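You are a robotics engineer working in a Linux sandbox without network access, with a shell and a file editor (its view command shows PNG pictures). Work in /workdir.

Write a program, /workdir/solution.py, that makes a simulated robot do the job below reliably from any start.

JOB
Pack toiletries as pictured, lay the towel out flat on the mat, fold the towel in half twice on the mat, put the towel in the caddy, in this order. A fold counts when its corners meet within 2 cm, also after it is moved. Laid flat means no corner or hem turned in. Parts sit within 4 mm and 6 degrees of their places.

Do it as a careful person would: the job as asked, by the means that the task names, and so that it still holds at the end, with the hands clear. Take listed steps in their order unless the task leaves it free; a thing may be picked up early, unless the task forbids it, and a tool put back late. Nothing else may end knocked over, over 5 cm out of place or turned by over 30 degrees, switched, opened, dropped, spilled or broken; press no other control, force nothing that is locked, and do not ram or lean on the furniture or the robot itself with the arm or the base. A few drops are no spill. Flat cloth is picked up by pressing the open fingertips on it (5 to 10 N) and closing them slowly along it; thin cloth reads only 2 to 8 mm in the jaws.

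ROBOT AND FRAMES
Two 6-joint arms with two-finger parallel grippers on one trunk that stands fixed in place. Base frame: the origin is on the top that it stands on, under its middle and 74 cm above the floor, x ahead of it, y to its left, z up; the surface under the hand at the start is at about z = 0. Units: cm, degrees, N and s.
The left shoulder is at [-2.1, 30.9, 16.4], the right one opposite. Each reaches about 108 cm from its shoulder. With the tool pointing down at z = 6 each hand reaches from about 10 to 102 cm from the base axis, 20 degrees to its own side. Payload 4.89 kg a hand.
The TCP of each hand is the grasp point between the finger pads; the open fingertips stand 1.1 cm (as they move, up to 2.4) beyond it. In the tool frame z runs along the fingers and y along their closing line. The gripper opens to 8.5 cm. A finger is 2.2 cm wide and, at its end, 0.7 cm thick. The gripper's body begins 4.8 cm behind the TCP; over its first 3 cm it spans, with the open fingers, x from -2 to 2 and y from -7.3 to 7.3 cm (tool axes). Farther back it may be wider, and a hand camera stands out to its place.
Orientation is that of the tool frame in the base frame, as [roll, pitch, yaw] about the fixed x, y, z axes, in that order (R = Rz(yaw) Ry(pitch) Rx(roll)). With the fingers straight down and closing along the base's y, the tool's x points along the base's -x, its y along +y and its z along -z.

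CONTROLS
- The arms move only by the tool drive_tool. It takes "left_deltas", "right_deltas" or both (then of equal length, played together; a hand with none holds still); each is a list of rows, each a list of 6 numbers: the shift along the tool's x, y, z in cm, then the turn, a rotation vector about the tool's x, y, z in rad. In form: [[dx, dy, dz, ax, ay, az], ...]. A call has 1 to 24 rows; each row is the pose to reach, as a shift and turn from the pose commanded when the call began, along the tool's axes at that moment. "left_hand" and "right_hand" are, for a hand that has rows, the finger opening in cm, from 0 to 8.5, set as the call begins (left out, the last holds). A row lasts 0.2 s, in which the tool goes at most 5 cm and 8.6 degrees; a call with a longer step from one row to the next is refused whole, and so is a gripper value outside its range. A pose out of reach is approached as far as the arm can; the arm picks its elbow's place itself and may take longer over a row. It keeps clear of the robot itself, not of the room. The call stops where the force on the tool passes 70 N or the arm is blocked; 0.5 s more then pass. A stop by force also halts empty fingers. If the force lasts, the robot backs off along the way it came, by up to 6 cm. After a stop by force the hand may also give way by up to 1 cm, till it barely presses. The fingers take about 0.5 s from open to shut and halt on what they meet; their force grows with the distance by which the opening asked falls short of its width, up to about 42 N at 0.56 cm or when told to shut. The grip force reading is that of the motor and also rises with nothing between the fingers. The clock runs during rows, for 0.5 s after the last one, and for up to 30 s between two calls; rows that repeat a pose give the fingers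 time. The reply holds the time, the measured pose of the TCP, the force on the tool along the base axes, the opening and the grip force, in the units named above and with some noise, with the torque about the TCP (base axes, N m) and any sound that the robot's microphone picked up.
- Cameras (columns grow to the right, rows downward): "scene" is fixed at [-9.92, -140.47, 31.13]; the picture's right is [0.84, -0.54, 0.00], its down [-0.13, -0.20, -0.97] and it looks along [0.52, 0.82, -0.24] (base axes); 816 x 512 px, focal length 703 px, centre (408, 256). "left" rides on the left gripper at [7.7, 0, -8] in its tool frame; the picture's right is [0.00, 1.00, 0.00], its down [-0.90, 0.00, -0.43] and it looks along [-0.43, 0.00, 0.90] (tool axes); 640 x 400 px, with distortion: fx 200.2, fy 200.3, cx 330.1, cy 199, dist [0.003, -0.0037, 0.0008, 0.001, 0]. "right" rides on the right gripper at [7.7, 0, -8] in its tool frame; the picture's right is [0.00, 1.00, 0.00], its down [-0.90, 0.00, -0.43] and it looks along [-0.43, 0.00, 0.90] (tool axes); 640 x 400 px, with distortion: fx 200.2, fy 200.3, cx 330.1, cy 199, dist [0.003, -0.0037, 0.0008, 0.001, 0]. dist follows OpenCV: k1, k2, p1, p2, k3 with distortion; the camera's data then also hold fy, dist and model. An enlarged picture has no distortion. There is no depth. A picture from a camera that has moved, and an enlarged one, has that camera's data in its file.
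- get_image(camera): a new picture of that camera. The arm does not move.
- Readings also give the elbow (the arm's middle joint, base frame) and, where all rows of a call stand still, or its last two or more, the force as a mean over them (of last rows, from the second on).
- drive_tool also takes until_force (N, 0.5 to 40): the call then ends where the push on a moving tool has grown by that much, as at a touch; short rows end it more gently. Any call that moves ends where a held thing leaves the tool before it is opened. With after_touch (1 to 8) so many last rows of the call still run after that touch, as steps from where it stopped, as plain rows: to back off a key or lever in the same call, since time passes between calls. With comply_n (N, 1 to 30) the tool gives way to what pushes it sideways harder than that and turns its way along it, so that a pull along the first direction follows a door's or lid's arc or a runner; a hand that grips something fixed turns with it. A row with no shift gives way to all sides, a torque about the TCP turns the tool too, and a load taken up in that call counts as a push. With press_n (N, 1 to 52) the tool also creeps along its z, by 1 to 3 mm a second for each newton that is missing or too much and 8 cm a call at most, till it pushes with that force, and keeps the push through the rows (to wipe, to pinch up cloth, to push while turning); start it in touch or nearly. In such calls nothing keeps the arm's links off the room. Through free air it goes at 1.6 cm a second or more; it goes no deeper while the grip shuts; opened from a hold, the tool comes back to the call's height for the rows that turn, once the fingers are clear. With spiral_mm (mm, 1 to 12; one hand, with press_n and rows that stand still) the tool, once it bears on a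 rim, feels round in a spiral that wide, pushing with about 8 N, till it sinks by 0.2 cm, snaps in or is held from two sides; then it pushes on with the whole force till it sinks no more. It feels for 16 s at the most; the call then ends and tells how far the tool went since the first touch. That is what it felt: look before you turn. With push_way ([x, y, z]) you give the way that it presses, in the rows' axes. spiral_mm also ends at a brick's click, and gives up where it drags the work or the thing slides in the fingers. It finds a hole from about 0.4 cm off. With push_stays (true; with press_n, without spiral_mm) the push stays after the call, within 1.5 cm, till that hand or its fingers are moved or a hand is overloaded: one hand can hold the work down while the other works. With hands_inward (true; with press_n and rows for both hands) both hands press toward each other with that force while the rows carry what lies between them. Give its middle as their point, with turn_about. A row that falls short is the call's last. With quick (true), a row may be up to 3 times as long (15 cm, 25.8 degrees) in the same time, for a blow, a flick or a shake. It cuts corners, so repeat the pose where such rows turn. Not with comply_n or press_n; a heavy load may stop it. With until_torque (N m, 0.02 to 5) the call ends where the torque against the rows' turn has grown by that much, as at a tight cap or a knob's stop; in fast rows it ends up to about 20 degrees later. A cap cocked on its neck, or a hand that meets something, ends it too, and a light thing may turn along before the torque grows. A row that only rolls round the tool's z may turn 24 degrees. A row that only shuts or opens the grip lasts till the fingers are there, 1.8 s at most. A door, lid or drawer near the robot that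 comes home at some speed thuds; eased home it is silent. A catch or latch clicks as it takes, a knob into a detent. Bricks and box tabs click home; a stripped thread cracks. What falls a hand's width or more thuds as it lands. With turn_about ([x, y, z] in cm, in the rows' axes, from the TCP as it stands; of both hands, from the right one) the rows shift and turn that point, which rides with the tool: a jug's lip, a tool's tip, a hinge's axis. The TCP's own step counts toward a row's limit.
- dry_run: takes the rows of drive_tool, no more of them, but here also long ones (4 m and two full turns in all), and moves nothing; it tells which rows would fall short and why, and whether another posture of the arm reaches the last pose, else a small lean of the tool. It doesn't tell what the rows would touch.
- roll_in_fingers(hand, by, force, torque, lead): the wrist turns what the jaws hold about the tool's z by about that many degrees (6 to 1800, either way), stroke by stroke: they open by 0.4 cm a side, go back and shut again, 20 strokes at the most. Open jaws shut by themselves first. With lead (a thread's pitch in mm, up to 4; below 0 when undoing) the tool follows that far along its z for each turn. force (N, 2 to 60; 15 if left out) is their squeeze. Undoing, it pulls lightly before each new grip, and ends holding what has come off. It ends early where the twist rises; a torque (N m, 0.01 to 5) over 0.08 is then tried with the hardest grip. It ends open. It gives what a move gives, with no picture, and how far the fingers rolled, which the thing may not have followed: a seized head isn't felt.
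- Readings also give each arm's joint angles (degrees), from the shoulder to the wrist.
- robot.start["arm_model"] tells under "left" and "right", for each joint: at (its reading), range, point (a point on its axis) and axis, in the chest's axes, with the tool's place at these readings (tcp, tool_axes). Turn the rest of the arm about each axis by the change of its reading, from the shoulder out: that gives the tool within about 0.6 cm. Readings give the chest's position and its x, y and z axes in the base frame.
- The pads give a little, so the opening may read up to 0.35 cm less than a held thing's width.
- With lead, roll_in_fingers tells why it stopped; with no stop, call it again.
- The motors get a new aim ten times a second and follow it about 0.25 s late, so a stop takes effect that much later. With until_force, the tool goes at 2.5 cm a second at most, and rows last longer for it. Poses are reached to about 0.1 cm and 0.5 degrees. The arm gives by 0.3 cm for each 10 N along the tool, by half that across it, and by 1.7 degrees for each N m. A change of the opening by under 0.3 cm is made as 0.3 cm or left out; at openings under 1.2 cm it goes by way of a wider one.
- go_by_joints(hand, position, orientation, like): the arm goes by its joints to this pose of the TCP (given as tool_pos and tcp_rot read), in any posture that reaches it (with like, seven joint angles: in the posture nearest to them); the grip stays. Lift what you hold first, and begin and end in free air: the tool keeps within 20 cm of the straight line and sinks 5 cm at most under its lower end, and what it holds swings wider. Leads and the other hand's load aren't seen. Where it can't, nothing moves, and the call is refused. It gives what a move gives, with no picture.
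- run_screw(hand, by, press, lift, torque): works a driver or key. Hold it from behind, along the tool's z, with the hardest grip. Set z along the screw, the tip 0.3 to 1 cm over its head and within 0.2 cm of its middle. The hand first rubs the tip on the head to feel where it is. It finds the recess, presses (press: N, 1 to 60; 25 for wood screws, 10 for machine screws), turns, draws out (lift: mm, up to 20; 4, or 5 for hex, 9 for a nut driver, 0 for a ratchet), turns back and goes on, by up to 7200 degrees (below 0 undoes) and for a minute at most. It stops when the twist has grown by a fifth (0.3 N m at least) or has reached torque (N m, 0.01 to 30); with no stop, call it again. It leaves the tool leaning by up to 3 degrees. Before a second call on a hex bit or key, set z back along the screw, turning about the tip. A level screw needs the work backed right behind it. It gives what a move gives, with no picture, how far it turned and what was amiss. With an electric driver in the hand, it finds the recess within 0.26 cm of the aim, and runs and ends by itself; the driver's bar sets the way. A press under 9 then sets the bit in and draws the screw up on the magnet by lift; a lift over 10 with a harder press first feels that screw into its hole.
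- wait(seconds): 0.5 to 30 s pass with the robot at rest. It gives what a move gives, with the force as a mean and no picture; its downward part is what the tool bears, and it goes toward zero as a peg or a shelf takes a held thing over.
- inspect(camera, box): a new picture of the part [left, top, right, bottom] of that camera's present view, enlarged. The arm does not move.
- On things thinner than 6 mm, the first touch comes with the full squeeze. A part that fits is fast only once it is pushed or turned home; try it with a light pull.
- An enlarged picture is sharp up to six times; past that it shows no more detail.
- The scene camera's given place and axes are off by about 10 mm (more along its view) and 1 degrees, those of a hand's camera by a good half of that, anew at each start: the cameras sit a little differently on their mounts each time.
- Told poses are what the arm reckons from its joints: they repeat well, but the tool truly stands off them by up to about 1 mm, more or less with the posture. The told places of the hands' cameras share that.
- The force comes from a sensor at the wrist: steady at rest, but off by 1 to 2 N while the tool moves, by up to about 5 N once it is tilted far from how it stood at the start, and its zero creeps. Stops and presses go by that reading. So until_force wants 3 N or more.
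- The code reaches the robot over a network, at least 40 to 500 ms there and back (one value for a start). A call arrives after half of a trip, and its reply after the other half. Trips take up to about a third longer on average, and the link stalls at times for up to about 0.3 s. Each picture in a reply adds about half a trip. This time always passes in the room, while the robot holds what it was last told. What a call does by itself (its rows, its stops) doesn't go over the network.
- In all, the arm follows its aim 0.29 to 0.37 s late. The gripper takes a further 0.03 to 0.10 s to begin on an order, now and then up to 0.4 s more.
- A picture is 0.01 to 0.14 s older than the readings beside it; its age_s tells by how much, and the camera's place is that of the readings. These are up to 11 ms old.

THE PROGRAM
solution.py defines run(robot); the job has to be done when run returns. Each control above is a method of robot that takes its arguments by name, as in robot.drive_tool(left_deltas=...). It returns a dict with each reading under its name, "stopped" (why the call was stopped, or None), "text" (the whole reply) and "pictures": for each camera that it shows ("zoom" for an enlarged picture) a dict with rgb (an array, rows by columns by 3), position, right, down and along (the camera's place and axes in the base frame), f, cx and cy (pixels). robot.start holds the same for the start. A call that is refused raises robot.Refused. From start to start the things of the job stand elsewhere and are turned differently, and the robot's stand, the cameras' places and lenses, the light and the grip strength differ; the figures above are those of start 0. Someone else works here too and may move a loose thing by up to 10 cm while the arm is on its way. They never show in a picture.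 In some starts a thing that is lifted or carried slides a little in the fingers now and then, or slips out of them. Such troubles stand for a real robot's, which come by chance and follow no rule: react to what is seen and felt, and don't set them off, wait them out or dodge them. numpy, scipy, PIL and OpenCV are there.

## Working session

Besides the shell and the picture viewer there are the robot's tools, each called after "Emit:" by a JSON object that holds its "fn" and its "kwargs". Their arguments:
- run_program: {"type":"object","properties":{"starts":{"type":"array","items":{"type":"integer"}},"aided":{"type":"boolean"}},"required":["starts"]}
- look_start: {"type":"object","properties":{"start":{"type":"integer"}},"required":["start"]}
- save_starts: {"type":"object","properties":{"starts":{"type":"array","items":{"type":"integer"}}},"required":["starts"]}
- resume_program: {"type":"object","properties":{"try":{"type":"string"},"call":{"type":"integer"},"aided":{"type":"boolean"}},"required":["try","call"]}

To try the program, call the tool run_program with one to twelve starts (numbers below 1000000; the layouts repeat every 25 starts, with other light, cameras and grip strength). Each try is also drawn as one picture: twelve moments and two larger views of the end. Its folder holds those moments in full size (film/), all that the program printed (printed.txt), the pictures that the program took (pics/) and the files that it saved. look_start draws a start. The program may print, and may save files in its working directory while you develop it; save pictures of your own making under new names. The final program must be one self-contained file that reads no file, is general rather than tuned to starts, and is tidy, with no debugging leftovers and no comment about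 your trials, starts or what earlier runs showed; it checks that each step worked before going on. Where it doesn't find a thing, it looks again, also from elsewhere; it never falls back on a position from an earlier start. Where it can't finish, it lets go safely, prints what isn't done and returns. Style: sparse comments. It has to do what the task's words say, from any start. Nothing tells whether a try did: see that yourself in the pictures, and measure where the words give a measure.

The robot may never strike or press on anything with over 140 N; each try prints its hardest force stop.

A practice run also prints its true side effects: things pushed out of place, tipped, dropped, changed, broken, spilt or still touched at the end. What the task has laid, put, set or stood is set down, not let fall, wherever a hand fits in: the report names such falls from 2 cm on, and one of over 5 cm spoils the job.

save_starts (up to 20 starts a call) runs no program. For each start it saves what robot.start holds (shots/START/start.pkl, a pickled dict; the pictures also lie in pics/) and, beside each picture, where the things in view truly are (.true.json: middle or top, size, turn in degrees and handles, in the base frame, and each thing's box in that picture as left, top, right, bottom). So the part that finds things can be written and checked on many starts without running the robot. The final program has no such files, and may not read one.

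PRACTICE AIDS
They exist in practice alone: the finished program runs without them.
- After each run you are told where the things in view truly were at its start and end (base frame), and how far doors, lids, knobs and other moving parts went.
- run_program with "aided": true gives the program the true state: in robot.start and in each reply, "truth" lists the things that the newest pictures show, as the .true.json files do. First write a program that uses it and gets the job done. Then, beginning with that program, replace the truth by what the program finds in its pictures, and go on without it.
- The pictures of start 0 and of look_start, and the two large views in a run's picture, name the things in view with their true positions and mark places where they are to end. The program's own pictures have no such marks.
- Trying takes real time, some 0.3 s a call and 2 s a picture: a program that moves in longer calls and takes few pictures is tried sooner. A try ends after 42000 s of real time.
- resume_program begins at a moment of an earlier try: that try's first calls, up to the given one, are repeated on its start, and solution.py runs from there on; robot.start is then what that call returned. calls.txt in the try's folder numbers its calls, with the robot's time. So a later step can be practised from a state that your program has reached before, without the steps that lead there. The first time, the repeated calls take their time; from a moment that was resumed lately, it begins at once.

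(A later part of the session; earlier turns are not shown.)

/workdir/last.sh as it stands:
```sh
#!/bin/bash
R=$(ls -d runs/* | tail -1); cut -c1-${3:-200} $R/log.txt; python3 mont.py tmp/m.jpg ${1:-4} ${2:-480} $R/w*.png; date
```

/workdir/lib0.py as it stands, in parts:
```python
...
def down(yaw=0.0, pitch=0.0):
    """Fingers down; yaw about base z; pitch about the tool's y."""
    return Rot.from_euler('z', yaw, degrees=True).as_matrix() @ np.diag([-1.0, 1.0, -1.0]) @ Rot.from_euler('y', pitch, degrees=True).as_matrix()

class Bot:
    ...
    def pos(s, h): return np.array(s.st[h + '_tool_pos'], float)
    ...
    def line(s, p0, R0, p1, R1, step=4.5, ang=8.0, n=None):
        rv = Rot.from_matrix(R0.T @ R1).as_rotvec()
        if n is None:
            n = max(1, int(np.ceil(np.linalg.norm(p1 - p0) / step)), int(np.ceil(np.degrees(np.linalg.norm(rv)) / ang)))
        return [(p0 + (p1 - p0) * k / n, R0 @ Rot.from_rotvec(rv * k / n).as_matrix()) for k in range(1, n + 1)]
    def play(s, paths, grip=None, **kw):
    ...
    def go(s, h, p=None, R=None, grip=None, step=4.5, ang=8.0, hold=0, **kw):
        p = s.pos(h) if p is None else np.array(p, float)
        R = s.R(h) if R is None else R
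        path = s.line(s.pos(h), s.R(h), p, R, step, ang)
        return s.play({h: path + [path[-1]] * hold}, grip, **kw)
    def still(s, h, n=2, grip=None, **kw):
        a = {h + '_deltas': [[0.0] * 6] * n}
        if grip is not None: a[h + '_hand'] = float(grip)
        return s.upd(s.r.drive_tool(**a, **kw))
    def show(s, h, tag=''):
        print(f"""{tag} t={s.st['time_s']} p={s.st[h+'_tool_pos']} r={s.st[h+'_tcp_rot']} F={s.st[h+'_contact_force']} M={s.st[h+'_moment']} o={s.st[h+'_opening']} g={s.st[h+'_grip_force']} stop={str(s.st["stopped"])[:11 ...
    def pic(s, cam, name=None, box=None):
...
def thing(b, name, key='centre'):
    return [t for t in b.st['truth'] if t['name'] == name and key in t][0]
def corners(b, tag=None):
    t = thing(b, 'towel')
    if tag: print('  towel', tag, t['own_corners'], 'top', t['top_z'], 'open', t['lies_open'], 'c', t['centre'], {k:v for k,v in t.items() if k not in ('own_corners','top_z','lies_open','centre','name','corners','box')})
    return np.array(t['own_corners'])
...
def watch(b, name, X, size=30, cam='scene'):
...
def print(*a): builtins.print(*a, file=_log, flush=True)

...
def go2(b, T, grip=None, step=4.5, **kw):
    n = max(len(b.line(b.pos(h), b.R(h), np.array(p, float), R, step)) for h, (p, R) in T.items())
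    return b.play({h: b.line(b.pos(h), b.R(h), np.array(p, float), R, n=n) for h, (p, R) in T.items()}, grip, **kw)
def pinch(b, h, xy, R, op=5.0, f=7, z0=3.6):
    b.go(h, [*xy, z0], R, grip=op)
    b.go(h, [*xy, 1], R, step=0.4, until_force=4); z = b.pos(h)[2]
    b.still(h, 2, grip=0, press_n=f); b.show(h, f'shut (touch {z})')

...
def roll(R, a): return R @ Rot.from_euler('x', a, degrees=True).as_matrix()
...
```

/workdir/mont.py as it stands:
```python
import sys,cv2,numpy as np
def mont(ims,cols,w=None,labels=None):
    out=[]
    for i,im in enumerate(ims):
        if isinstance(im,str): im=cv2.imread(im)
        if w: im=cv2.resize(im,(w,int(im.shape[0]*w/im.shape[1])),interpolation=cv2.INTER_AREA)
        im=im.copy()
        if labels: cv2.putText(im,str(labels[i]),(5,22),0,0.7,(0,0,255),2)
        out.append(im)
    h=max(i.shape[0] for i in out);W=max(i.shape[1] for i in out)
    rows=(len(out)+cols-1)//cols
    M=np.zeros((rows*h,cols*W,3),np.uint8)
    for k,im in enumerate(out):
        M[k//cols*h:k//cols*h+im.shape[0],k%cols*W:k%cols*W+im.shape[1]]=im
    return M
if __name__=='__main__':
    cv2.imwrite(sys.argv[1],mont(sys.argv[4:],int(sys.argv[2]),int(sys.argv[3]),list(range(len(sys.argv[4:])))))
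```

View /workdir/tmp/m.jpg

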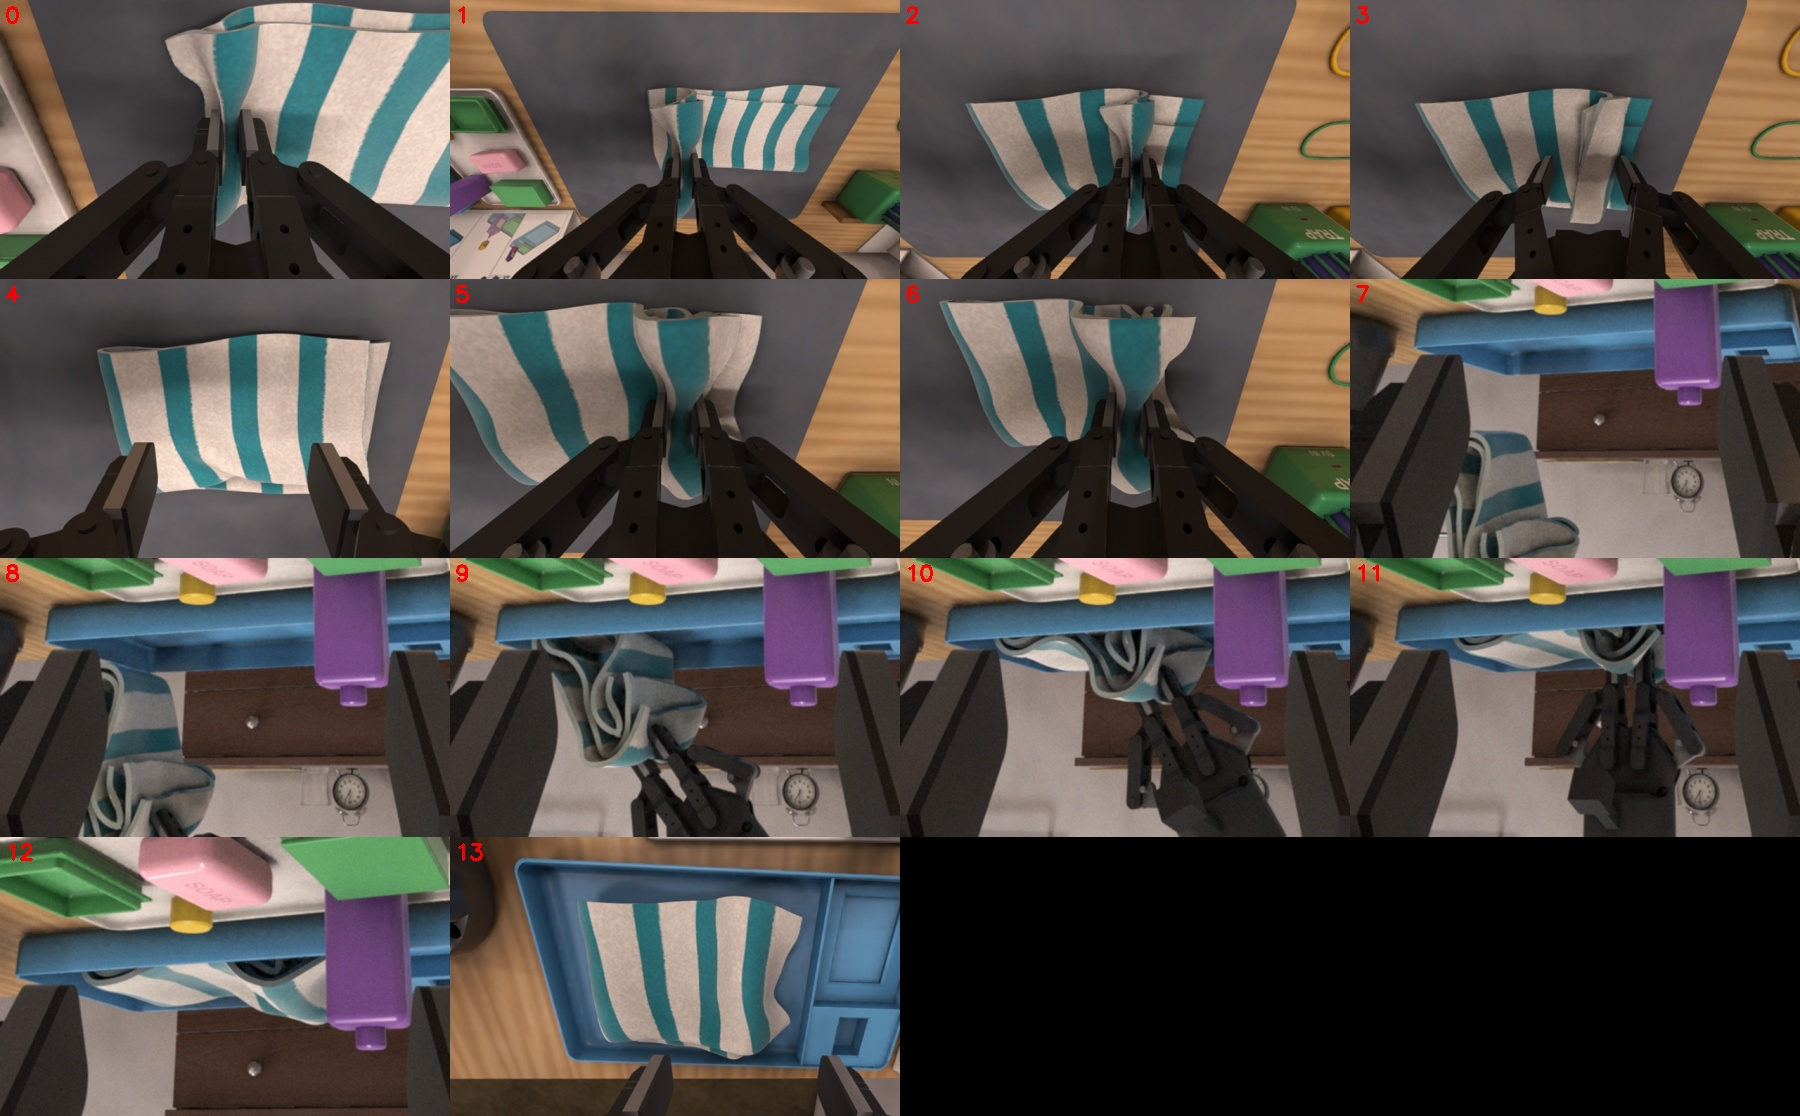

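```bash
cd /workdir && cat >> lib0.py <<'E'
def stage3b(b, y, op, tilt, xs):
    c = corners(b); h = 'right'
    R = down(0)
    go2(b, {h: ([33.5, y, 9], roll(R, tilt)), 'left': ([52, 16, 10], down(-150, -30))}, grip={h: op})
    pinch(b, h, [33.5, y], roll(R, tilt), op=op, z0=5)
    watch(b, 'shut', b.pos(h) - [0, 0, 1.5], 14, h)
    corners(b, 'shut')
    p = b.pos(h)
    b.go(h, p + [0, 0, 4], R, step=1.5); b.show(h); corners(b, 'up')
    watch(b, 'up', b.pos(h) - [0, 0, 1.5], 14, h)
    b.go(h, p + [0, 0, 22], R, step=2.5); b.show(h); corners(b, 'up')
    b.go(h, [40, -25, 26], down(45), step=4)
    go2(b, {h: ([26, -51, 26], roll(down(90), -40)), 'left': ([30, -5, 22], down(-90, -25))}, step=3); b.show(h); corners(b, 'over')
    for q, t in xs:
        b.go(h, (q[0], -51, q[1]), roll(down(90), -t), step=2, ang=6); b.show(h); corners(b, 'lay')
        watch(b, 'over', [30, -51, 8], 20, 'left')
    b.still(h, 1, grip=7); corners(b, 'open')
    b.go(h, b.pos(h) + [-3, 0, 14], step=2.5); corners(b, 'rel')
    watch(b, 'over', [30, -51, 3], 18, 'left')
    watch(b, 'rel', [30, -51, 1], 22, h)
E
cat > exp1.py <<'E'
def run(robot):
    b = Bot(robot)
    stage3b(b, 8.6, 7, -6, [((23, 23.5), 40), ((28, 20), 40), ((35, 12), 35), ((39.5, 6.5), 20)])
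E
cat lib0.py exp1.py > solution.py
```

```text
(no output)
```

Emit:
{"fn": "resume_program", "kwargs": {"try": "012_start4", "call": 35, "aided": true}}

```text
start 4: the program ran to its end; ended at 104 s after 24 calls; force stops 0; side effects: none; picture: runs/013_start4/film.png
truly, at the start (base frame, cm): caddy middle [35.3, -51.2, 1.6], turned -92.0 degrees; soap dish middle [31.5, -28.5, 1.3], turned -90.0 degrees; pink soap middle [40.0, -28.5, 1.6], turned -85.0 degrees; travel shampoo middle [46.0, -36.6, 5.1], turned 0.0 degrees; soap dish lid middle [48.3, -28.5, 1.5], turned -90.0 degrees; shampoo cap middle [35.0, -36.6, 1.3], turned 90.0 degrees; towel middle [33.2, 20.2, 0.4], its own corners [[20.4, 43.8, 0.5], [18.2, -0.3, 0.4], [45.7, -2.5, 0.4], [47.0, 40.6, 0.1]], 100% lying open; mat top [38.5, 7.0, 0.2], turned -90.0 degrees; caddy top [30.6, -51.0, 0.4], turned -92.0 degrees; caddy leaflet middle [64.6, -42.0, 13.3], turned -90.0 degrees; white toiletry tray middle [40.0, -31.0, 0.6], turned -90.0 degrees
truly, at the end (base frame, cm): caddy middle [35.3, -51.2, 1.6], turned -92.0 degrees; soap dish middle [31.5, -28.5, 1.3], turned -90.0 degrees; pink soap middle [40.0, -28.5, 1.6], turned -85.0 degrees; travel shampoo middle [46.0, -36.6, 5.1], turned 0.0 degrees; soap dish lid middle [48.3, -28.5, 1.5], turned -90.0 degrees; shampoo cap middle [35.0, -36.6, 1.3], turned 90.0 degrees; towel middle [33.3, -49.5, 2.0], its own corners [[20.7, -53.8, 0.8], [25.9, -57.1, 1.2], [22.7, -55.2, 1.0], [24.0, -51.6, 1.2]], 27% lying open; caddy top [30.6, -51.0, 0.4], turned -92.0 degrees; white toiletry tray middle [40.0, -31.0, 0.6], turned -90.0 degrees; caddy leaflet middle [64.6, -42.0, 13.3], turned -90.0 degrees
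```

```bash
cd /workdir && ./last.sh 4 450
```

```text
shut (touch 2.65) t=76.6 p=[33.63, 8.7, 3.47] r=[173.7, 0.3, -179.9] F=[0.8, 1.6, 12.3] M=[0.12, -0.01, -0.01] o=1.28 g=32.9 stop=None
  towel shut [[27.1, 25.7, 0.4], [26.5, 24.6, 1.6], [26.8, 26.7, 0.7], [29.8, 25.0, 1.0]] top 4.7 open 0.24 c [33.8, 15.6, 1.5] {}
 t=79.3 p=[33.52, 8.57, 6.95] r=[-179.9, -0.3, 180.0] F=[-0.3, 0.6, -0.9] M=[-0.01, -0.06, -0.03] o=1.24 g=31.5 stop=None
  towel up [[27.0, 24.4, 0.4], [26.5, 23.3, 1.6], [26.8, 25.4, 0.7], [29.7, 23.7, 1.0]] top 8.1 open 0.24 c [33.7, 14.6, 2.6] {}
 t=82.5 p=[33.52, 8.72, 25.53] r=[-179.7, 0.0, 179.9] F=[-1.4, 0.2, -0.4] M=[0.0, -0.19, -0.05] o=1.24 g=31.5 stop=None
  towel up [[29.2, 9.0, 2.6], [26.2, 10.4, 8.3], [28.0, 9.3, 5.3], [31.8, 8.7, 6.3]] top 26.4 open 0.08 c [33.9, 9.3, 16.3] {}
 t=88.5 p=[26.18, -51.05, 26.05] r=[140.4, -0.2, -89.7] F=[-0.6, 3.4, -0.2] M=[-0.45, -0.16, 0.21] o=1.16 g=27.6 stop=None
  towel over [[23.7, -53.5, 2.9], [21.7, -57.2, 9.8], [22.0, -54.9, 6.3], [21.8, -51.5, 7.3]] top 26.9 open 0.11 c [23.2, -50.2, 17.5] {}
 t=90.2 p=[23.04, -51.04, 23.52] r=[140.0, -0.2, -89.9] F=[-0.3, 2.6, -1.1] M=[-0.35, -0.08, 0.14] o=1.16 g=27.4 stop=None
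  towel lay [[21.2, -53.6, 0.7], [20.1, -57.1, 7.2], [20.5, -54.7, 3.7], [20.0, -51.4, 4.7]] top 24.3 open 0.1 c [20.5, -50.1, 14.9] {}
 t=93.1 p=[27.99, -50.89, 19.91] r=[139.7, 0.2, -90.1] F=[-1.0, 2.9, -0.6] M=[-0.39, -0.18, 0.17] o=1.16 g=27.0 stop=None
  towel lay [[20.9, -53.6, 0.7], [23.9, -56.8, 3.6], [23.2, -54.9, 0.9], [23.9, -51.3, 1.4]] top 20.8 open 0.11 c [25.2, -49.9, 11.4] {}
 t=95.8 p=[34.98, -51.04, 12.05] r=[144.7, 0.1, -89.8] F=[-0.9, 3.0, 0.1] M=[-0.39, -0.01, 0.12] o=1.12 g=27.5 stop=None
  towel lay [[20.8, -53.8, 0.8], [26.1, -57.0, 1.1], [22.8, -55.2, 1.0], [24.0, -51.6, 1.2]] top 13.0 open 0.19 c [30.6, -49.7, 5.3] {}
 t=98.2 p=[39.52, -51.03, 6.58] r=[160.0, 0.0, -90.2] F=[-1.8, 2.0, -0.2] M=[-0.25, -0.07, 0.08] o=1.12 g=27.0 stop=None
  towel lay [[20.7, -53.8, 0.8], [25.9, -57.1, 1.2], [22.7, -55.2, 1.0], [24.0, -51.6, 1.2]] top 7.3 open 0.24 c [32.9, -49.6, 2.6] {}
  towel open [[20.7, -53.8, 0.8], [25.9, -57.1, 1.2], [22.7, -55.2, 1.0], [24.0, -51.6, 1.2]] top 5.8 open 0.26 c [33.3, -49.5, 2.2] {}
  towel rel [[20.7, -53.8, 0.8], [25.9, -57.1, 1.2], [22.7, -55.2, 1.0], [24.0, -51.6, 1.2]] top 5.0 open 0.27 c [33.3, -49.5, 2.0] {}
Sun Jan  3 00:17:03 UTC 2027
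```

View /workdir/tmp/m.jpg

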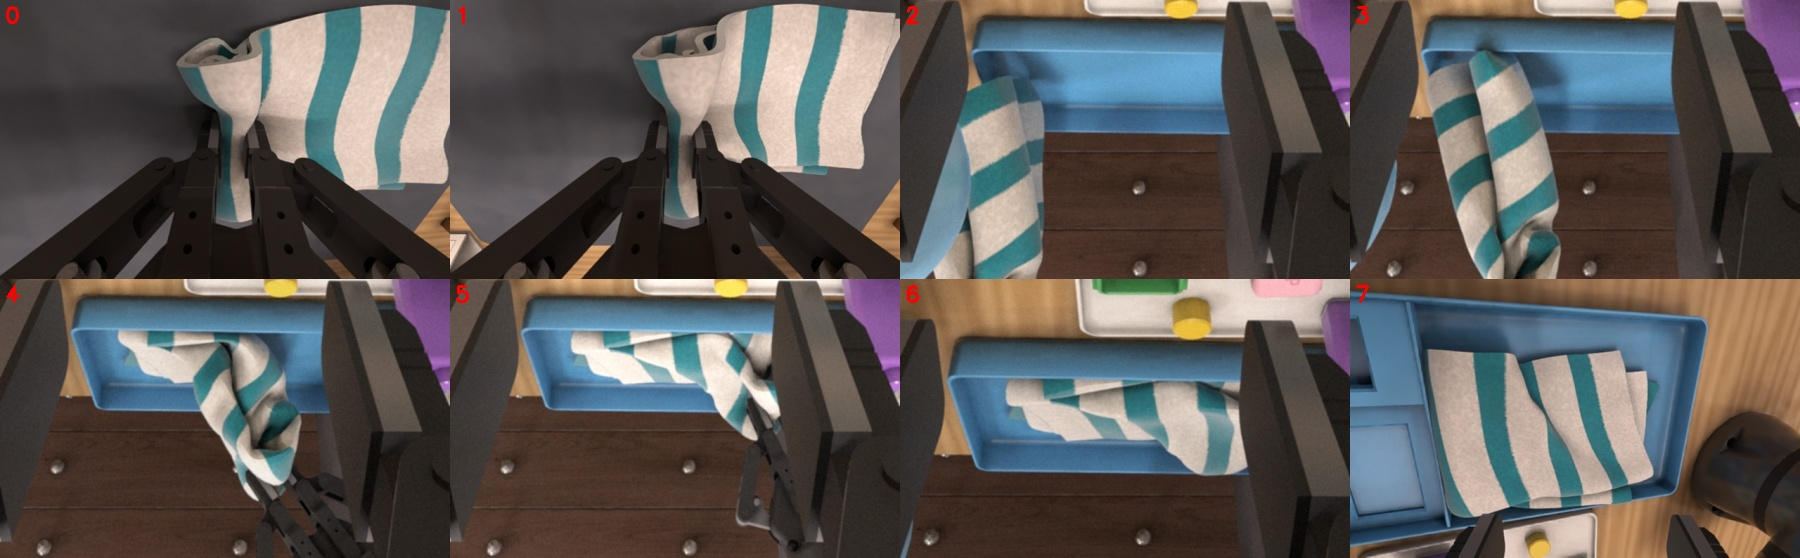

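```bash
cd /workdir && cat >> lib0.py <<'E'
def via(b, h, pts, step=2, ang=6, **kw):
    path = []; p, R = b.pos(h), b.R(h)
    for q, Q in pts:
        q = np.array(q, float); path += b.line(p, R, q, Q, step, ang); p, R = q, Q
    return b.play({h: path}, **kw)
def rel(b, tag):
    t = thing(b, 'towel'); c = np.array(t['own_corners'])
    print(f'  {tag}: c0 {c[0]} others', np.round(c[1:] - c[0], 1).tolist(), 'top', t['top_z'], 'open', t['lies_open'])
def cycle(b, off, op, back, tilt):
    c = corners(b); h = 'right'; R = down(0); m = c.mean(0)
    print('cycle', off, op, back, tilt)
    x = thing(b, 'towel')['centre'][0] - 1
    b.go(h, [x, m[1] - off, 8], R, grip=op)
    pinch(b, h, [x, m[1] - off], R, op=op, z0=4.5); rel(b, 'shut')
    p = b.pos(h)
    via(b, h, [(p + [0, -1, 4], R), (p + [0, -12, 17], R)], 3); rel(b, 'hang'); b.show(h)
    via(b, h, [(p + [0, -13, 14], R), (p + [0, -9, 12], R), (p + [0, back - 1, 4], roll(R, -tilt)), (p + [0, -1, 1], roll(R, -tilt / 2)), (p + [0, -1, 0.5], R)], 1.5); rel(b, 'down'); b.show(h)
    watch(b, 'down', b.pos(h) - [3, 0, 1.5], 10, 'left')
    b.still(h, 2, press_n=6)
    b.still(h, 3, grip=op + 1, press_n=6); rel(b, 'open'); b.show(h)
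    watch(b, 'open', b.pos(h) - [3, 0, 1.5], 10, 'left')
    b.go(h, b.pos(h) + [0, 0, 6], R); rel(b, 'rel')
    watch(b, 'rel', b.pos(h) - [3, 2, 7.5], 14, 'left')
E
cat > exp1.py <<'E'
def run(robot):
    b = Bot(robot)
    rel(b, 'start')
    b.go('left', [35, 30, 25], down(0, -10))
    b.go('left', [19, 14, 12], down(20, -25)); b.show('left')
    cycle(b, 4.8, 7, 3, 0)
    cycle(b, 4.3, 5.5, 2, 25)
E
cat lib0.py exp1.py > solution.py
```

```text
(no output)
```

Emit:
{"fn": "resume_program", "kwargs": {"try": "012_start4", "call": 35, "aided": true}}

```text
start 4: the program ran to its end; ended at 111 s after 29 calls; force stops 3, the hardest at 106 N; side effects: none; picture: runs/014_start4/film.png
truly, at the start (base frame, cm): caddy middle [35.3, -51.2, 1.6], turned -92.0 degrees; soap dish middle [31.5, -28.5, 1.3], turned -90.0 degrees; pink soap middle [40.0, -28.5, 1.6], turned -85.0 degrees; travel shampoo middle [46.0, -36.6, 5.1], turned 0.0 degrees; soap dish lid middle [48.3, -28.5, 1.5], turned -90.0 degrees; shampoo cap middle [35.0, -36.6, 1.3], turned 90.0 degrees; towel middle [33.2, 20.2, 0.4], its own corners [[20.4, 43.8, 0.5], [18.2, -0.3, 0.4], [45.7, -2.5, 0.4], [47.0, 40.6, 0.1]], 100% lying open; mat top [38.5, 7.0, 0.2], turned -90.0 degrees; caddy top [30.6, -51.0, 0.4], turned -92.0 degrees; caddy leaflet middle [64.6, -42.0, 13.3], turned -90.0 degrees; white toiletry tray middle [40.0, -31.0, 0.6], turned -90.0 degrees
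truly, at the end (base frame, cm): caddy middle [35.3, -51.2, 1.6], turned -92.0 degrees; soap dish middle [31.5, -28.5, 1.3], turned -90.0 degrees; pink soap middle [40.0, -28.5, 1.6], turned -85.0 degrees; travel shampoo middle [46.0, -36.6, 5.1], turned 0.0 degrees; soap dish lid middle [48.3, -28.5, 1.5], turned -90.0 degrees; shampoo cap middle [35.0, -36.6, 1.3], turned 90.0 degrees; towel middle [33.9, 17.8, 1.4], its own corners [[27.1, 28.3, 0.4], [26.6, 27.2, 1.7], [26.8, 29.2, 0.7], [29.8, 27.5, 1.0]], 29% lying open; mat top [38.5, 7.0, 0.2], turned -90.0 degrees; mosquito trap middle [46.8, 44.5, 6.8], turned -91.0 degrees; yellow lead middle [22.5, 50.3, 0.2]; green lead middle [32.0, 53.8, 0.2]; emergency lantern middle [47.3, 56.4, 7.5], turned -90.0 degrees; yellow small plug middle [24.7, 64.2, 0.6], turned 0.0 degrees; yellow wide plug middle [20.3, 64.2, 0.5], turned 0.0 degrees; green wide plug middle [29.8, 68.7, 0.5], turned 0.0 degrees; green small plug middle [34.2, 68.5, 0.5], turned 0.0 degrees
```

```bash
cd /workdir && ./last.sh 3 500
```

```text
  start: c0 [27.1 28.3  0.4] others [[-0.5, -1.1, 1.3], [-0.3, 0.9, 0.3], [2.7, -0.8, 0.6]] top 3.5 open 0.29
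 t=69.1 p=[30.05, 24.83, 21.25] r=[-175.9, 12.6, -170.7] F=[17.9, 25.0, 14.2] M=[-2.8, 1.72, 0.71] o=5.04 g=2.0 stop=None
cycle 4.8 7 3 0
shut (touch 16.62) t=75.8 p=[26.99, 15.93, 16.25] r=[175.7, 3.2, -179.8] F=[-18.9, -23.8, -7.2] M=[2.73, -2.07, 0.18] o=0.0 g=27.4 stop=None
  shut: c0 [27.1 28.3  0.4] others [[-0.5, -1.1, 1.3], [-0.3, 0.9, 0.3], [2.7, -0.8, 0.6]] top 3.5 open 0.29
  hang: c0 [27.1 28.3  0.4] others [[-0.5, -1.1, 1.3], [-0.3, 0.9, 0.3], [2.7, -0.8, 0.6]] top 3.5 open 0.29
 t=77.0 p=[26.98, 15.75, 16.59] r=[176.7, 2.8, -179.9] F=[-19.4, -23.9, -14.5] M=[2.54, -2.26, 0.17] o=0.0 g=27.6 stop=None
  down: c0 [27.1 28.3  0.4] others [[-0.5, -1.1, 1.3], [-0.3, 0.9, 0.3], [2.7, -0.8, 0.6]] top 3.5 open 0.29
 t=84.0 p=[28.23, 15.31, 23.95] r=[179.1, -1.9, 179.0] F=[-1.1, -52.1, 27.1] M=[2.89, -0.54, -0.41] o=0.0 g=27.3 stop=None
  open: c0 [27.1 28.3  0.4] others [[-0.5, -1.1, 1.3], [-0.3, 0.9, 0.3], [2.7, -0.8, 0.6]] top 3.5 open 0.29
 t=87.8 p=[28.26, 13.99, 23.95] r=[177.2, -1.8, 178.9] F=[-1.0, -45.8, -7.0] M=[1.31, -0.36, 0.39] o=6.52 g=0.0 stop=stopped in row 1 (left hand): the force on the tool passed its limit at 89 N (the r
  rel: c0 [27.1 28.3  0.4] others [[-0.5, -1.1, 1.3], [-0.3, 0.9, 0.3], [2.7, -0.8, 0.6]] top 3.5 open 0.29
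cycle 4.3 5.5 2 25
shut (touch 21.6) t=96.8 p=[30.96, 19.06, 21.34] r=[174.1, 0.3, -179.7] F=[0.4, 0.6, -0.1] M=[-0.06, 0.03, 0.0] o=0.0 g=28.4 stop=None
  shut: c0 [27.1 28.3  0.4] others [[-0.5, -1.1, 1.3], [-0.3, 0.9, 0.3], [2.7, -0.8, 0.6]] top 3.5 open 0.29
  hang: c0 [27.1 28.3  0.4] others [[-0.5, -1.1, 1.3], [-0.3, 0.9, 0.3], [2.7, -0.8, 0.6]] top 3.5 open 0.29
 t=99.4 p=[30.98, 7.05, 38.37] r=[179.9, -0.2, -179.7] F=[-0.2, 0.4, 0.1] M=[-0.07, -0.03, -0.02] o=0.0 g=29.0 stop=None
  down: c0 [27.1 28.3  0.4] others [[-0.5, -1.1, 1.3], [-0.3, 0.9, 0.3], [2.7, -0.8, 0.6]] top 3.5 open 0.29
 t=104.6 p=[31.05, 18.1, 21.77] r=[180.0, 0.1, 179.7] F=[-0.3, 0.0, 0.4] M=[0.0, -0.04, -0.01] o=0.0 g=29.0 stop=None
  open: c0 [27.1 28.3  0.4] others [[-0.5, -1.1, 1.3], [-0.3, 0.9, 0.3], [2.7, -0.8, 0.6]] top 3.5 open 0.29
 t=108.6 p=[31.14, 18.06, 20.51] r=[179.8, 0.1, 179.5] F=[1.7, -1.7, 2.0] M=[0.11, -0.12, -0.08] o=6.52 g=0.1 stop=None
  rel: c0 [27.1 28.3  0.4] others [[-0.5, -1.1, 1.3], [-0.3, 0.9, 0.3], [2.7, -0.8, 0.6]] top 3.5 open 0.29
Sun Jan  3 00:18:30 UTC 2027
```

View /workdir/tmp/m.jpg

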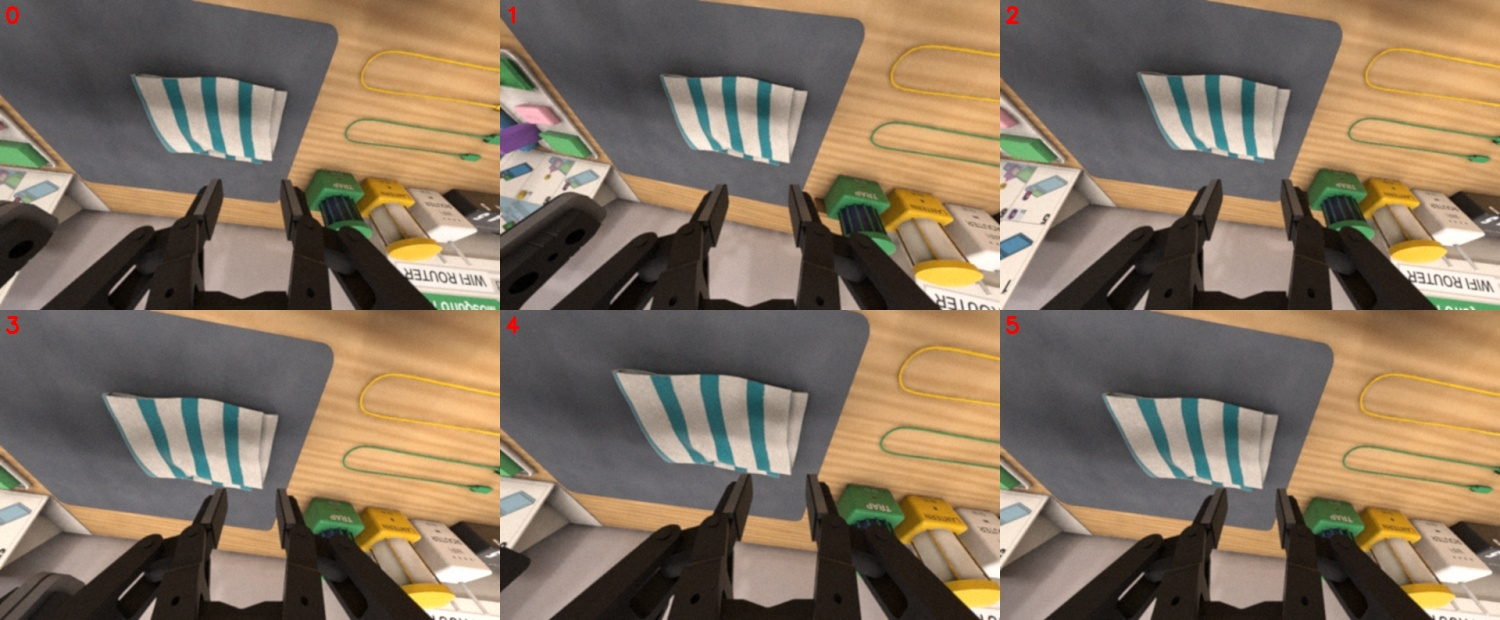

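```bash
cd /workdir && sed -i "s/watch(b, 'down', b.pos(h) - \[3, 0, 1.5\], 10, 'left')/watch(b, 'down', b.pos(h) - [3, 0, 1.5], 12, h)/; s/watch(b, 'open', b.pos(h) - \[3, 0, 1.5\], 10, 'left')/watch(b, 'open', b.pos(h) - [3, 0, 1.5], 12, h)/; s/    watch(b, 'rel', b.pos(h) - \[3, 2, 7.5\], 14, 'left')/    b.go(h, b.pos(h) + [-12, -4, 0], R); watch(b, 'rel', b.pos(h) + [8, 0, -7.5], 16, h)/" lib0.py
cat > exp1.py <<'E'
def run(robot):
    b = Bot(robot)
    rel(b, 'start')
    b.go('left', [45, 50, 35], down(0))
    cycle(b, 4.8, 7, 3, 0)
    cycle(b, 4.3, 5.5, 2, 25)
E
cat lib0.py exp1.py > solution.py
```

```text
(no output)
```

Emit:
{"fn": "resume_program", "kwargs": {"try": "012_start4", "call": 35, "aided": true}}

```text
start 4: the program ran to its end; ended at 114 s after 29 calls; force stops 0; side effects: none; picture: runs/015_start4/film.png
truly, at the start (base frame, cm): caddy middle [35.3, -51.2, 1.6], turned -92.0 degrees; soap dish middle [31.5, -28.5, 1.3], turned -90.0 degrees; pink soap middle [40.0, -28.5, 1.6], turned -85.0 degrees; travel shampoo middle [46.0, -36.6, 5.1], turned 0.0 degrees; soap dish lid middle [48.3, -28.5, 1.5], turned -90.0 degrees; shampoo cap middle [35.0, -36.6, 1.3], turned 90.0 degrees; towel middle [33.2, 20.2, 0.4], its own corners [[20.4, 43.8, 0.5], [18.2, -0.3, 0.4], [45.7, -2.5, 0.4], [47.0, 40.6, 0.1]], 100% lying open; mat top [38.5, 7.0, 0.2], turned -90.0 degrees; caddy top [30.6, -51.0, 0.4], turned -92.0 degrees; caddy leaflet middle [64.6, -42.0, 13.3], turned -90.0 degrees; white toiletry tray middle [40.0, -31.0, 0.6], turned -90.0 degrees
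truly, at the end (base frame, cm): caddy middle [35.3, -51.2, 1.6], turned -92.0 degrees; soap dish middle [31.5, -28.5, 1.3], turned -90.0 degrees; pink soap middle [40.0, -28.5, 1.6], turned -85.0 degrees; travel shampoo middle [46.0, -36.6, 5.1], turned 0.0 degrees; soap dish lid middle [48.3, -28.5, 1.5], turned -90.0 degrees; towel middle [33.7, 19.3, 1.4], its own corners [[27.5, 30.0, 0.4], [26.8, 29.1, 1.5], [27.4, 31.0, 0.7], [30.5, 28.9, 1.0]], 29% lying open; mat top [38.5, 7.0, 0.2], turned -90.0 degrees; caddy top [30.6, -51.0, 0.4], turned -92.0 degrees; emergency lantern middle [47.3, 56.4, 7.5], turned -90.0 degrees; mosquito trap middle [46.8, 44.5, 6.8], turned -91.0 degrees; wifi router middle [48.1, 67.8, 7.3], turned -90.0 degrees; yellow lead middle [22.5, 50.3, 0.2]; green lead middle [32.0, 53.8, 0.2]; charging chart middle [63.8, 79.0, 18.7], turned -90.0 degrees; green small plug middle [34.2, 68.5, 0.5], turned 0.0 degrees
```

```bash
cd /workdir && ./last.sh 3 500
```

```text
  start: c0 [27.1 28.3  0.4] others [[-0.5, -1.1, 1.3], [-0.3, 0.9, 0.3], [2.7, -0.8, 0.6]] top 3.5 open 0.29
cycle 4.8 7 3 0
shut (touch 3.17) t=75.4 p=[32.93, 23.36, 3.96] r=[179.7, 0.0, 179.9] F=[-1.5, -0.2, 9.7] M=[0.07, -0.02, -0.05] o=1.68 g=35.5 stop=None
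  shut: c0 [27.8 26.7  0.4] others [[-0.7, -0.3, 2.1], [-0.4, 1.1, 0.1], [2.3, -1.2, 0.4]] top 5.1 open 0.23
  hang: c0 [27.2 13.  15.3] others [[-0.1, 1.6, 3.6], [-0.2, 1.7, 0.2], [2.7, -0.5, 0.8]] top 21.5 open 0.09
 t=78.0 p=[32.91, 11.33, 20.61] r=[-179.8, 0.0, 179.9] F=[-0.1, 0.7, -1.1] M=[-0.09, 0.0, -0.04] o=1.6 g=33.9 stop=None
  down: c0 [27.8 25.4  0.4] others [[-0.8, -0.1, 2.4], [-0.5, 0.8, 0.0], [2.5, -0.9, 0.7]] top 5.8 open 0.21
 t=82.8 p=[32.94, 22.47, 4.86] r=[-179.9, 0.1, 179.9] F=[-0.2, 2.3, 9.1] M=[-0.09, 0.0, -0.02] o=1.6 g=33.4 stop=None
  open: c0 [27.1 27.6  0.4] others [[-0.4, -1.4, 1.7], [-0.3, 0.8, 0.2], [3.0, -0.9, 0.6]] top 4.9 open 0.25
 t=87.3 p=[32.92, 22.35, 4.15] r=[-179.8, 0.0, 179.9] F=[-0.2, 0.6, 0.7] M=[-0.12, -0.04, 0.0] o=8.0 g=0.5 stop=None
  rel: c0 [27.5 30.   0.4] others [[-0.7, -0.9, 1.1], [-0.1, 1.0, 0.3], [3.0, -1.1, 0.6]] top 3.4 open 0.29
cycle 4.3 5.5 2 25
shut (touch 9.73) t=98.1 p=[23.21, 19.7, 9.29] r=[179.7, -0.1, -179.8] F=[-0.9, 0.2, 1.0] M=[-0.04, -0.13, -0.01] o=0.0 g=27.3 stop=None
  shut: c0 [27.5 30.   0.4] others [[-0.7, -0.9, 1.1], [-0.1, 1.0, 0.3], [3.0, -1.1, 0.6]] top 3.4 open 0.29
  hang: c0 [27.5 30.   0.4] others [[-0.7, -0.9, 1.1], [-0.1, 1.0, 0.3], [3.0, -1.1, 0.6]] top 3.4 open 0.29
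 t=100.7 p=[23.3, 7.73, 26.28] r=[180.0, 0.0, -179.8] F=[-0.9, 0.6, -0.5] M=[-0.09, -0.12, -0.03] o=0.0 g=27.1 stop=None
  down: c0 [27.5 30.   0.4] others [[-0.7, -0.9, 1.1], [-0.1, 1.0, 0.3], [3.0, -1.1, 0.6]] top 3.4 open 0.29
 t=105.9 p=[23.21, 18.68, 9.86] r=[179.9, -0.3, 179.6] F=[-0.5, 0.1, -0.3] M=[-0.01, -0.07, -0.01] o=0.0 g=26.0 stop=None
  open: c0 [27.5 30.   0.4] others [[-0.7, -0.9, 1.1], [-0.1, 1.0, 0.3], [3.0, -1.1, 0.6]] top 3.4 open 0.29
 t=109.9 p=[23.2, 18.67, 8.0] r=[179.9, -0.3, 179.6] F=[-0.4, 0.2, 0.0] M=[-0.03, -0.07, 0.0] o=6.56 g=0.1 stop=None
  rel: c0 [27.5 30.   0.4] others [[-0.7, -0.9, 1.1], [-0.1, 1.0, 0.3], [3.0, -1.1, 0.6]] top 3.4 open 0.29
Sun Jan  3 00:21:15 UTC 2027
```

View /workdir/tmp/m.jpg

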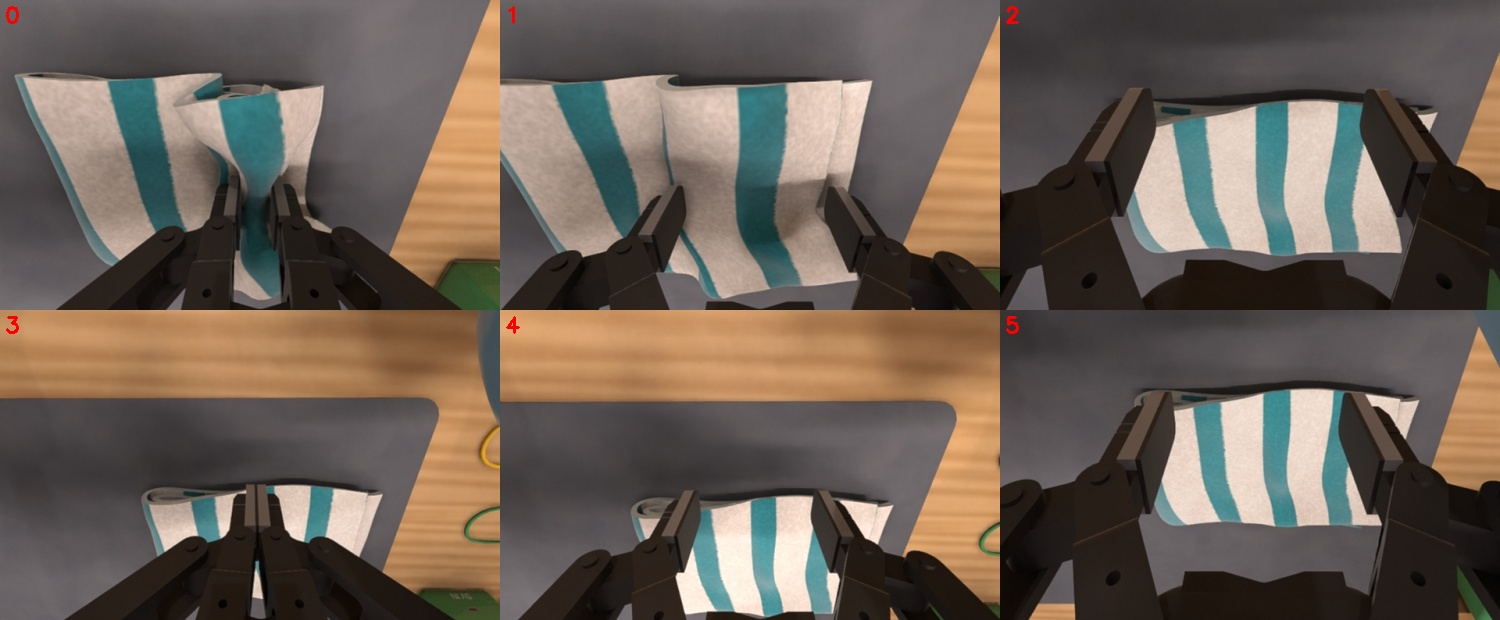

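```bash
cd /workdir
cat > exp1.py <<'E'
def run(robot):
    b = Bot(robot)
    h = 'right'
    b.go('left', [38, 62, 32], down(0)); b.show('left')
    b.go(h, [45, -42, 30], down(0))
    def reach(p, R):
        p0, R0 = b.pos(h), b.R(h)
        rows = [[*map(float, R0.T @ (np.array(q) - p0)), *map(float, Rot.from_matrix(R0.T @ R).as_rotvec())] for q in ([45, p[1], p[2]], p)]
        return robot.dry_run(right_deltas=rows)['text'][28:130]
    for name, R in [('0', down(0)), ('90', down(90)), ('-90', down(-90)), ('90 lean20', roll(down(90), -20)), ('-90 lean20', roll(down(-90), 20)), ('90 lean40', roll(down(90), -40)), ('0 pitch25', down(0, 25))]:
        for z in (3.5, 10, 20, 35):
            print(name, z, reach([8, -42, z], R))
    print(reach([110, -42, 3], down(0)))
    print(reach([110, -42, 25], down(0)))
E
cat lib0.py exp1.py > solution.py
```

```text
(no output)
```

Emit:
{"fn": "run_program", "kwargs": {"starts": [4], "aided": true}}

```text
start 4: the program ran to its end; ended at 17 s after 32 calls; force stops 0; side effects: none; picture: runs/016_start4/film.png
truly, at the start (base frame, cm): caddy middle [35.3, -51.2, 1.6], turned -92.0 degrees; soap dish middle [31.5, -28.5, 1.3], turned -90.0 degrees; pink soap middle [40.0, -28.5, 1.6], turned -85.0 degrees; travel shampoo middle [46.0, -36.6, 5.1], turned 0.0 degrees; soap dish lid middle [48.3, -28.5, 1.5], turned -90.0 degrees; shampoo cap middle [35.0, -36.6, 1.3], turned 90.0 degrees; towel middle [33.2, 20.2, 0.4], its own corners [[20.4, 43.8, 0.5], [18.2, -0.3, 0.4], [45.7, -2.5, 0.4], [47.0, 40.6, 0.1]], 100% lying open; mat top [38.5, 7.0, 0.2], turned -90.0 degrees; caddy top [30.6, -51.0, 0.4], turned -92.0 degrees; caddy leaflet middle [64.6, -42.0, 13.3], turned -90.0 degrees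; white toiletry tray middle [40.0, -31.0, 0.6], turned -90.0 degrees
truly, at the end (base frame, cm): caddy middle [35.3, -51.2, 1.6], turned -92.0 degrees; soap dish middle [31.5, -28.5, 1.3], turned -90.0 degrees; pink soap middle [40.0, -28.5, 1.6], turned -85.0 degrees; travel shampoo middle [46.0, -36.6, 5.1], turned 0.0 degrees; soap dish lid middle [48.3, -28.5, 1.5], turned -90.0 degrees; shampoo cap middle [35.0, -36.6, 1.3], turned 90.0 degrees; towel middle [33.2, 20.2, 0.4], its own corners [[20.4, 43.8, 0.5], [18.2, -0.3, 0.4], [45.7, -2.5, 0.4], [47.0, 40.6, 0.1]], 100% lying open; mat top [38.5, 7.0, 0.2], turned -90.0 degrees; caddy top [30.6, -51.0, 0.4], turned -92.0 degrees; emergency lantern middle [47.3, 56.4, 7.5], turned -90.0 degrees; caddy leaflet middle [64.6, -42.0, 13.3], turned -90.0 degrees; white toiletry tray middle [40.0, -31.0, 0.6], turned -90.0 degrees; mosquito trap middle [46.8, 44.6, 6.9], turned -91.0 degrees; green lead middle [32.0, 53.8, 0.2]; charging chart middle [63.8, 79.0, 18.7], turned -90.0 degrees
```

```bash
cd /workdir && cat $(ls -d runs/* | tail -1)/log.txt | sed 's/the arm would meet//; s/; no clear.*//; s/row 2 (row 2://'
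```

```text
 t=3.9 p=[38.01, 61.97, 31.96] r=[-179.8, 0.1, -180.0] F=[-0.2, -0.2, 0.0] M=[0.04, -0.04, 0.0] o=8.52 g=0.1 stop=None
0 3.5    the robot's body; short by 22.4 cm and 0.0 degrees
0 10    the robot's body; short by 17.9 cm and 0.0 degrees
0 20    the robot's body; short by 18.4 cm and 0.0 degrees
0 35    the robot's body; short by 15.9 cm and 0.0 degrees
90 3.5    the robot's body; short by 22.4 cm and 0.0 degrees
90 10    the robot's body; short by 17.9 cm and 0.0 degrees
90 20    the robot's body; short by 18.4 cm and 0.0 degrees
90 35    the robot's body; short by 15.9 cm and 0.0 degrees
-90 3.5    the robot's body; short by 22.4 cm and 0.0 degrees
-90 10    the robot's body; short by 17.9 cm and 0.0 degrees
-90 20    the robot's body; short by 18.4 cm and 0.0 degrees
-90 35    the robot's body; short by 15.9 cm and 0.0 degrees
90 lean20 3.5    the robot's body; short by 13.7 cm and 0.0 degrees
90 lean20 10    the robot's body; short by 12.9 cm and 0.0 degrees
90 lean20 20    the robot's body; short by 11.9 cm and 0.0 degrees
90 lean20 35    the robot's body; short by 6.8 cm and 0.0 degrees
-90 lean20 3.5    the robot's body; short by 13.7 cm and 0.0 degrees
-90 lean20 10    the robot's body; short by 12.9 cm and 0.0 degrees
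-90 lean20 20    the robot's body; short by 11.9 cm and 0.0 degrees
-90 lean20 35    the robot's body; short by 6.8 cm and 0.0 degrees
90 lean40 3.5    the robot's body; short by 12.9 cm and 0.0 degrees
90 lean40 10    the robot's body; short by 11.0 cm and 0.0 degrees
90 lean40 20    the robot's body; short by 10.4 cm and 0.0 degrees
90 lean40 35 
0 pitch25 3.5    the robot's body; short by 11.7 cm and 0.0 degrees
0 pitch25 10    the robot's body; short by 12.6 cm and 0.0 degrees
0 pitch25 20    the robot's body; short by 12.0 cm and 0.0 degrees
0 pitch25 35    the robot's body; short by 4.9 cm and 0.0 degrees
  joint 3 at its end (1 is at the shoulder); short by 11.8 cm and 0.0 degrees
  joint 3 at its end (1 is at the shoulder); short by 18.0 cm and 0.0 degrees
```

```bash
cd /workdir && cat > exp1.py <<'E'
def travel(b, h, p, R, **kw):
    base = np.array([6, 42 if h == 'left' else -42.0]); p = np.array(p, float)
    keep = min(30, np.linalg.norm(p[:2] - base), np.linalg.norm(b.pos(h)[:2] - base))
    path = b.line(b.pos(h), b.R(h), p, R, 3.8)
    for q, _ in path:
        r = np.linalg.norm(q[:2] - base)
        if r < keep: q[:2] = base + (q[:2] - base) * keep / r
    return b.play({h: path + path[-1:]}, **kw)
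def run(robot):
    b = Bot(robot); h = 'right'
    go2(b, {k: (b.pos(k) * [1, 1, 0] + [0, 0, 38], down(0)) for k in ('left', 'right')})
    travel(b, 'left', [36, 55, 40], down(0)); b.show('left')
    travel(b, h, [32, -30, 42], down(0)); b.show(h)
    b.pic(h, 'survey'); b.st['truth'] = b.truth
    cx, cy, _ = thing(b, 'caddy')['centre']; my = thing(b, 'mat', 'top')['top'][1]
    for i, (p, R) in enumerate([([36, cy + 12, 24], down(0)), ([41, cy + 20, 14], down(0)), ([38, cy + 14, 22], down(-90)), ([cx + 12, cy, 14], down(-90)), ([40, cy + 12, 20], down(-150)), ([33, cy + 34, 8], down(-90, -15))]):
        travel(b, h, p, R); b.show(h)
        if i in (0, 3): b.pic(h, f'v{i}raw')
        b.pic(h, f'v{i}', [110, 0, 550, 275])
    travel(b, h, [36, cy + 34, 30], down(-60))
    travel(b, h, [36, min(my + 5, 15), 32], down(0)); b.show(h)
    b.pic(h, 'towel')
    if my == -3:
        travel(b, h, [40, -42, 25], down(-90))
        for x in (30, 29, 28, 27, 26):
            p0, R0 = b.pos(h), b.R(h)
            print(x, robot.dry_run(right_deltas=[[*map(float, R0.T @ (np.array([x, -42, z]) - p0)), 0, 0, 0] for z in (20, 2.5)])['text'][:130])
E
cat lib0.py exp1.py > solution.py
```

```text
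(no output)
```

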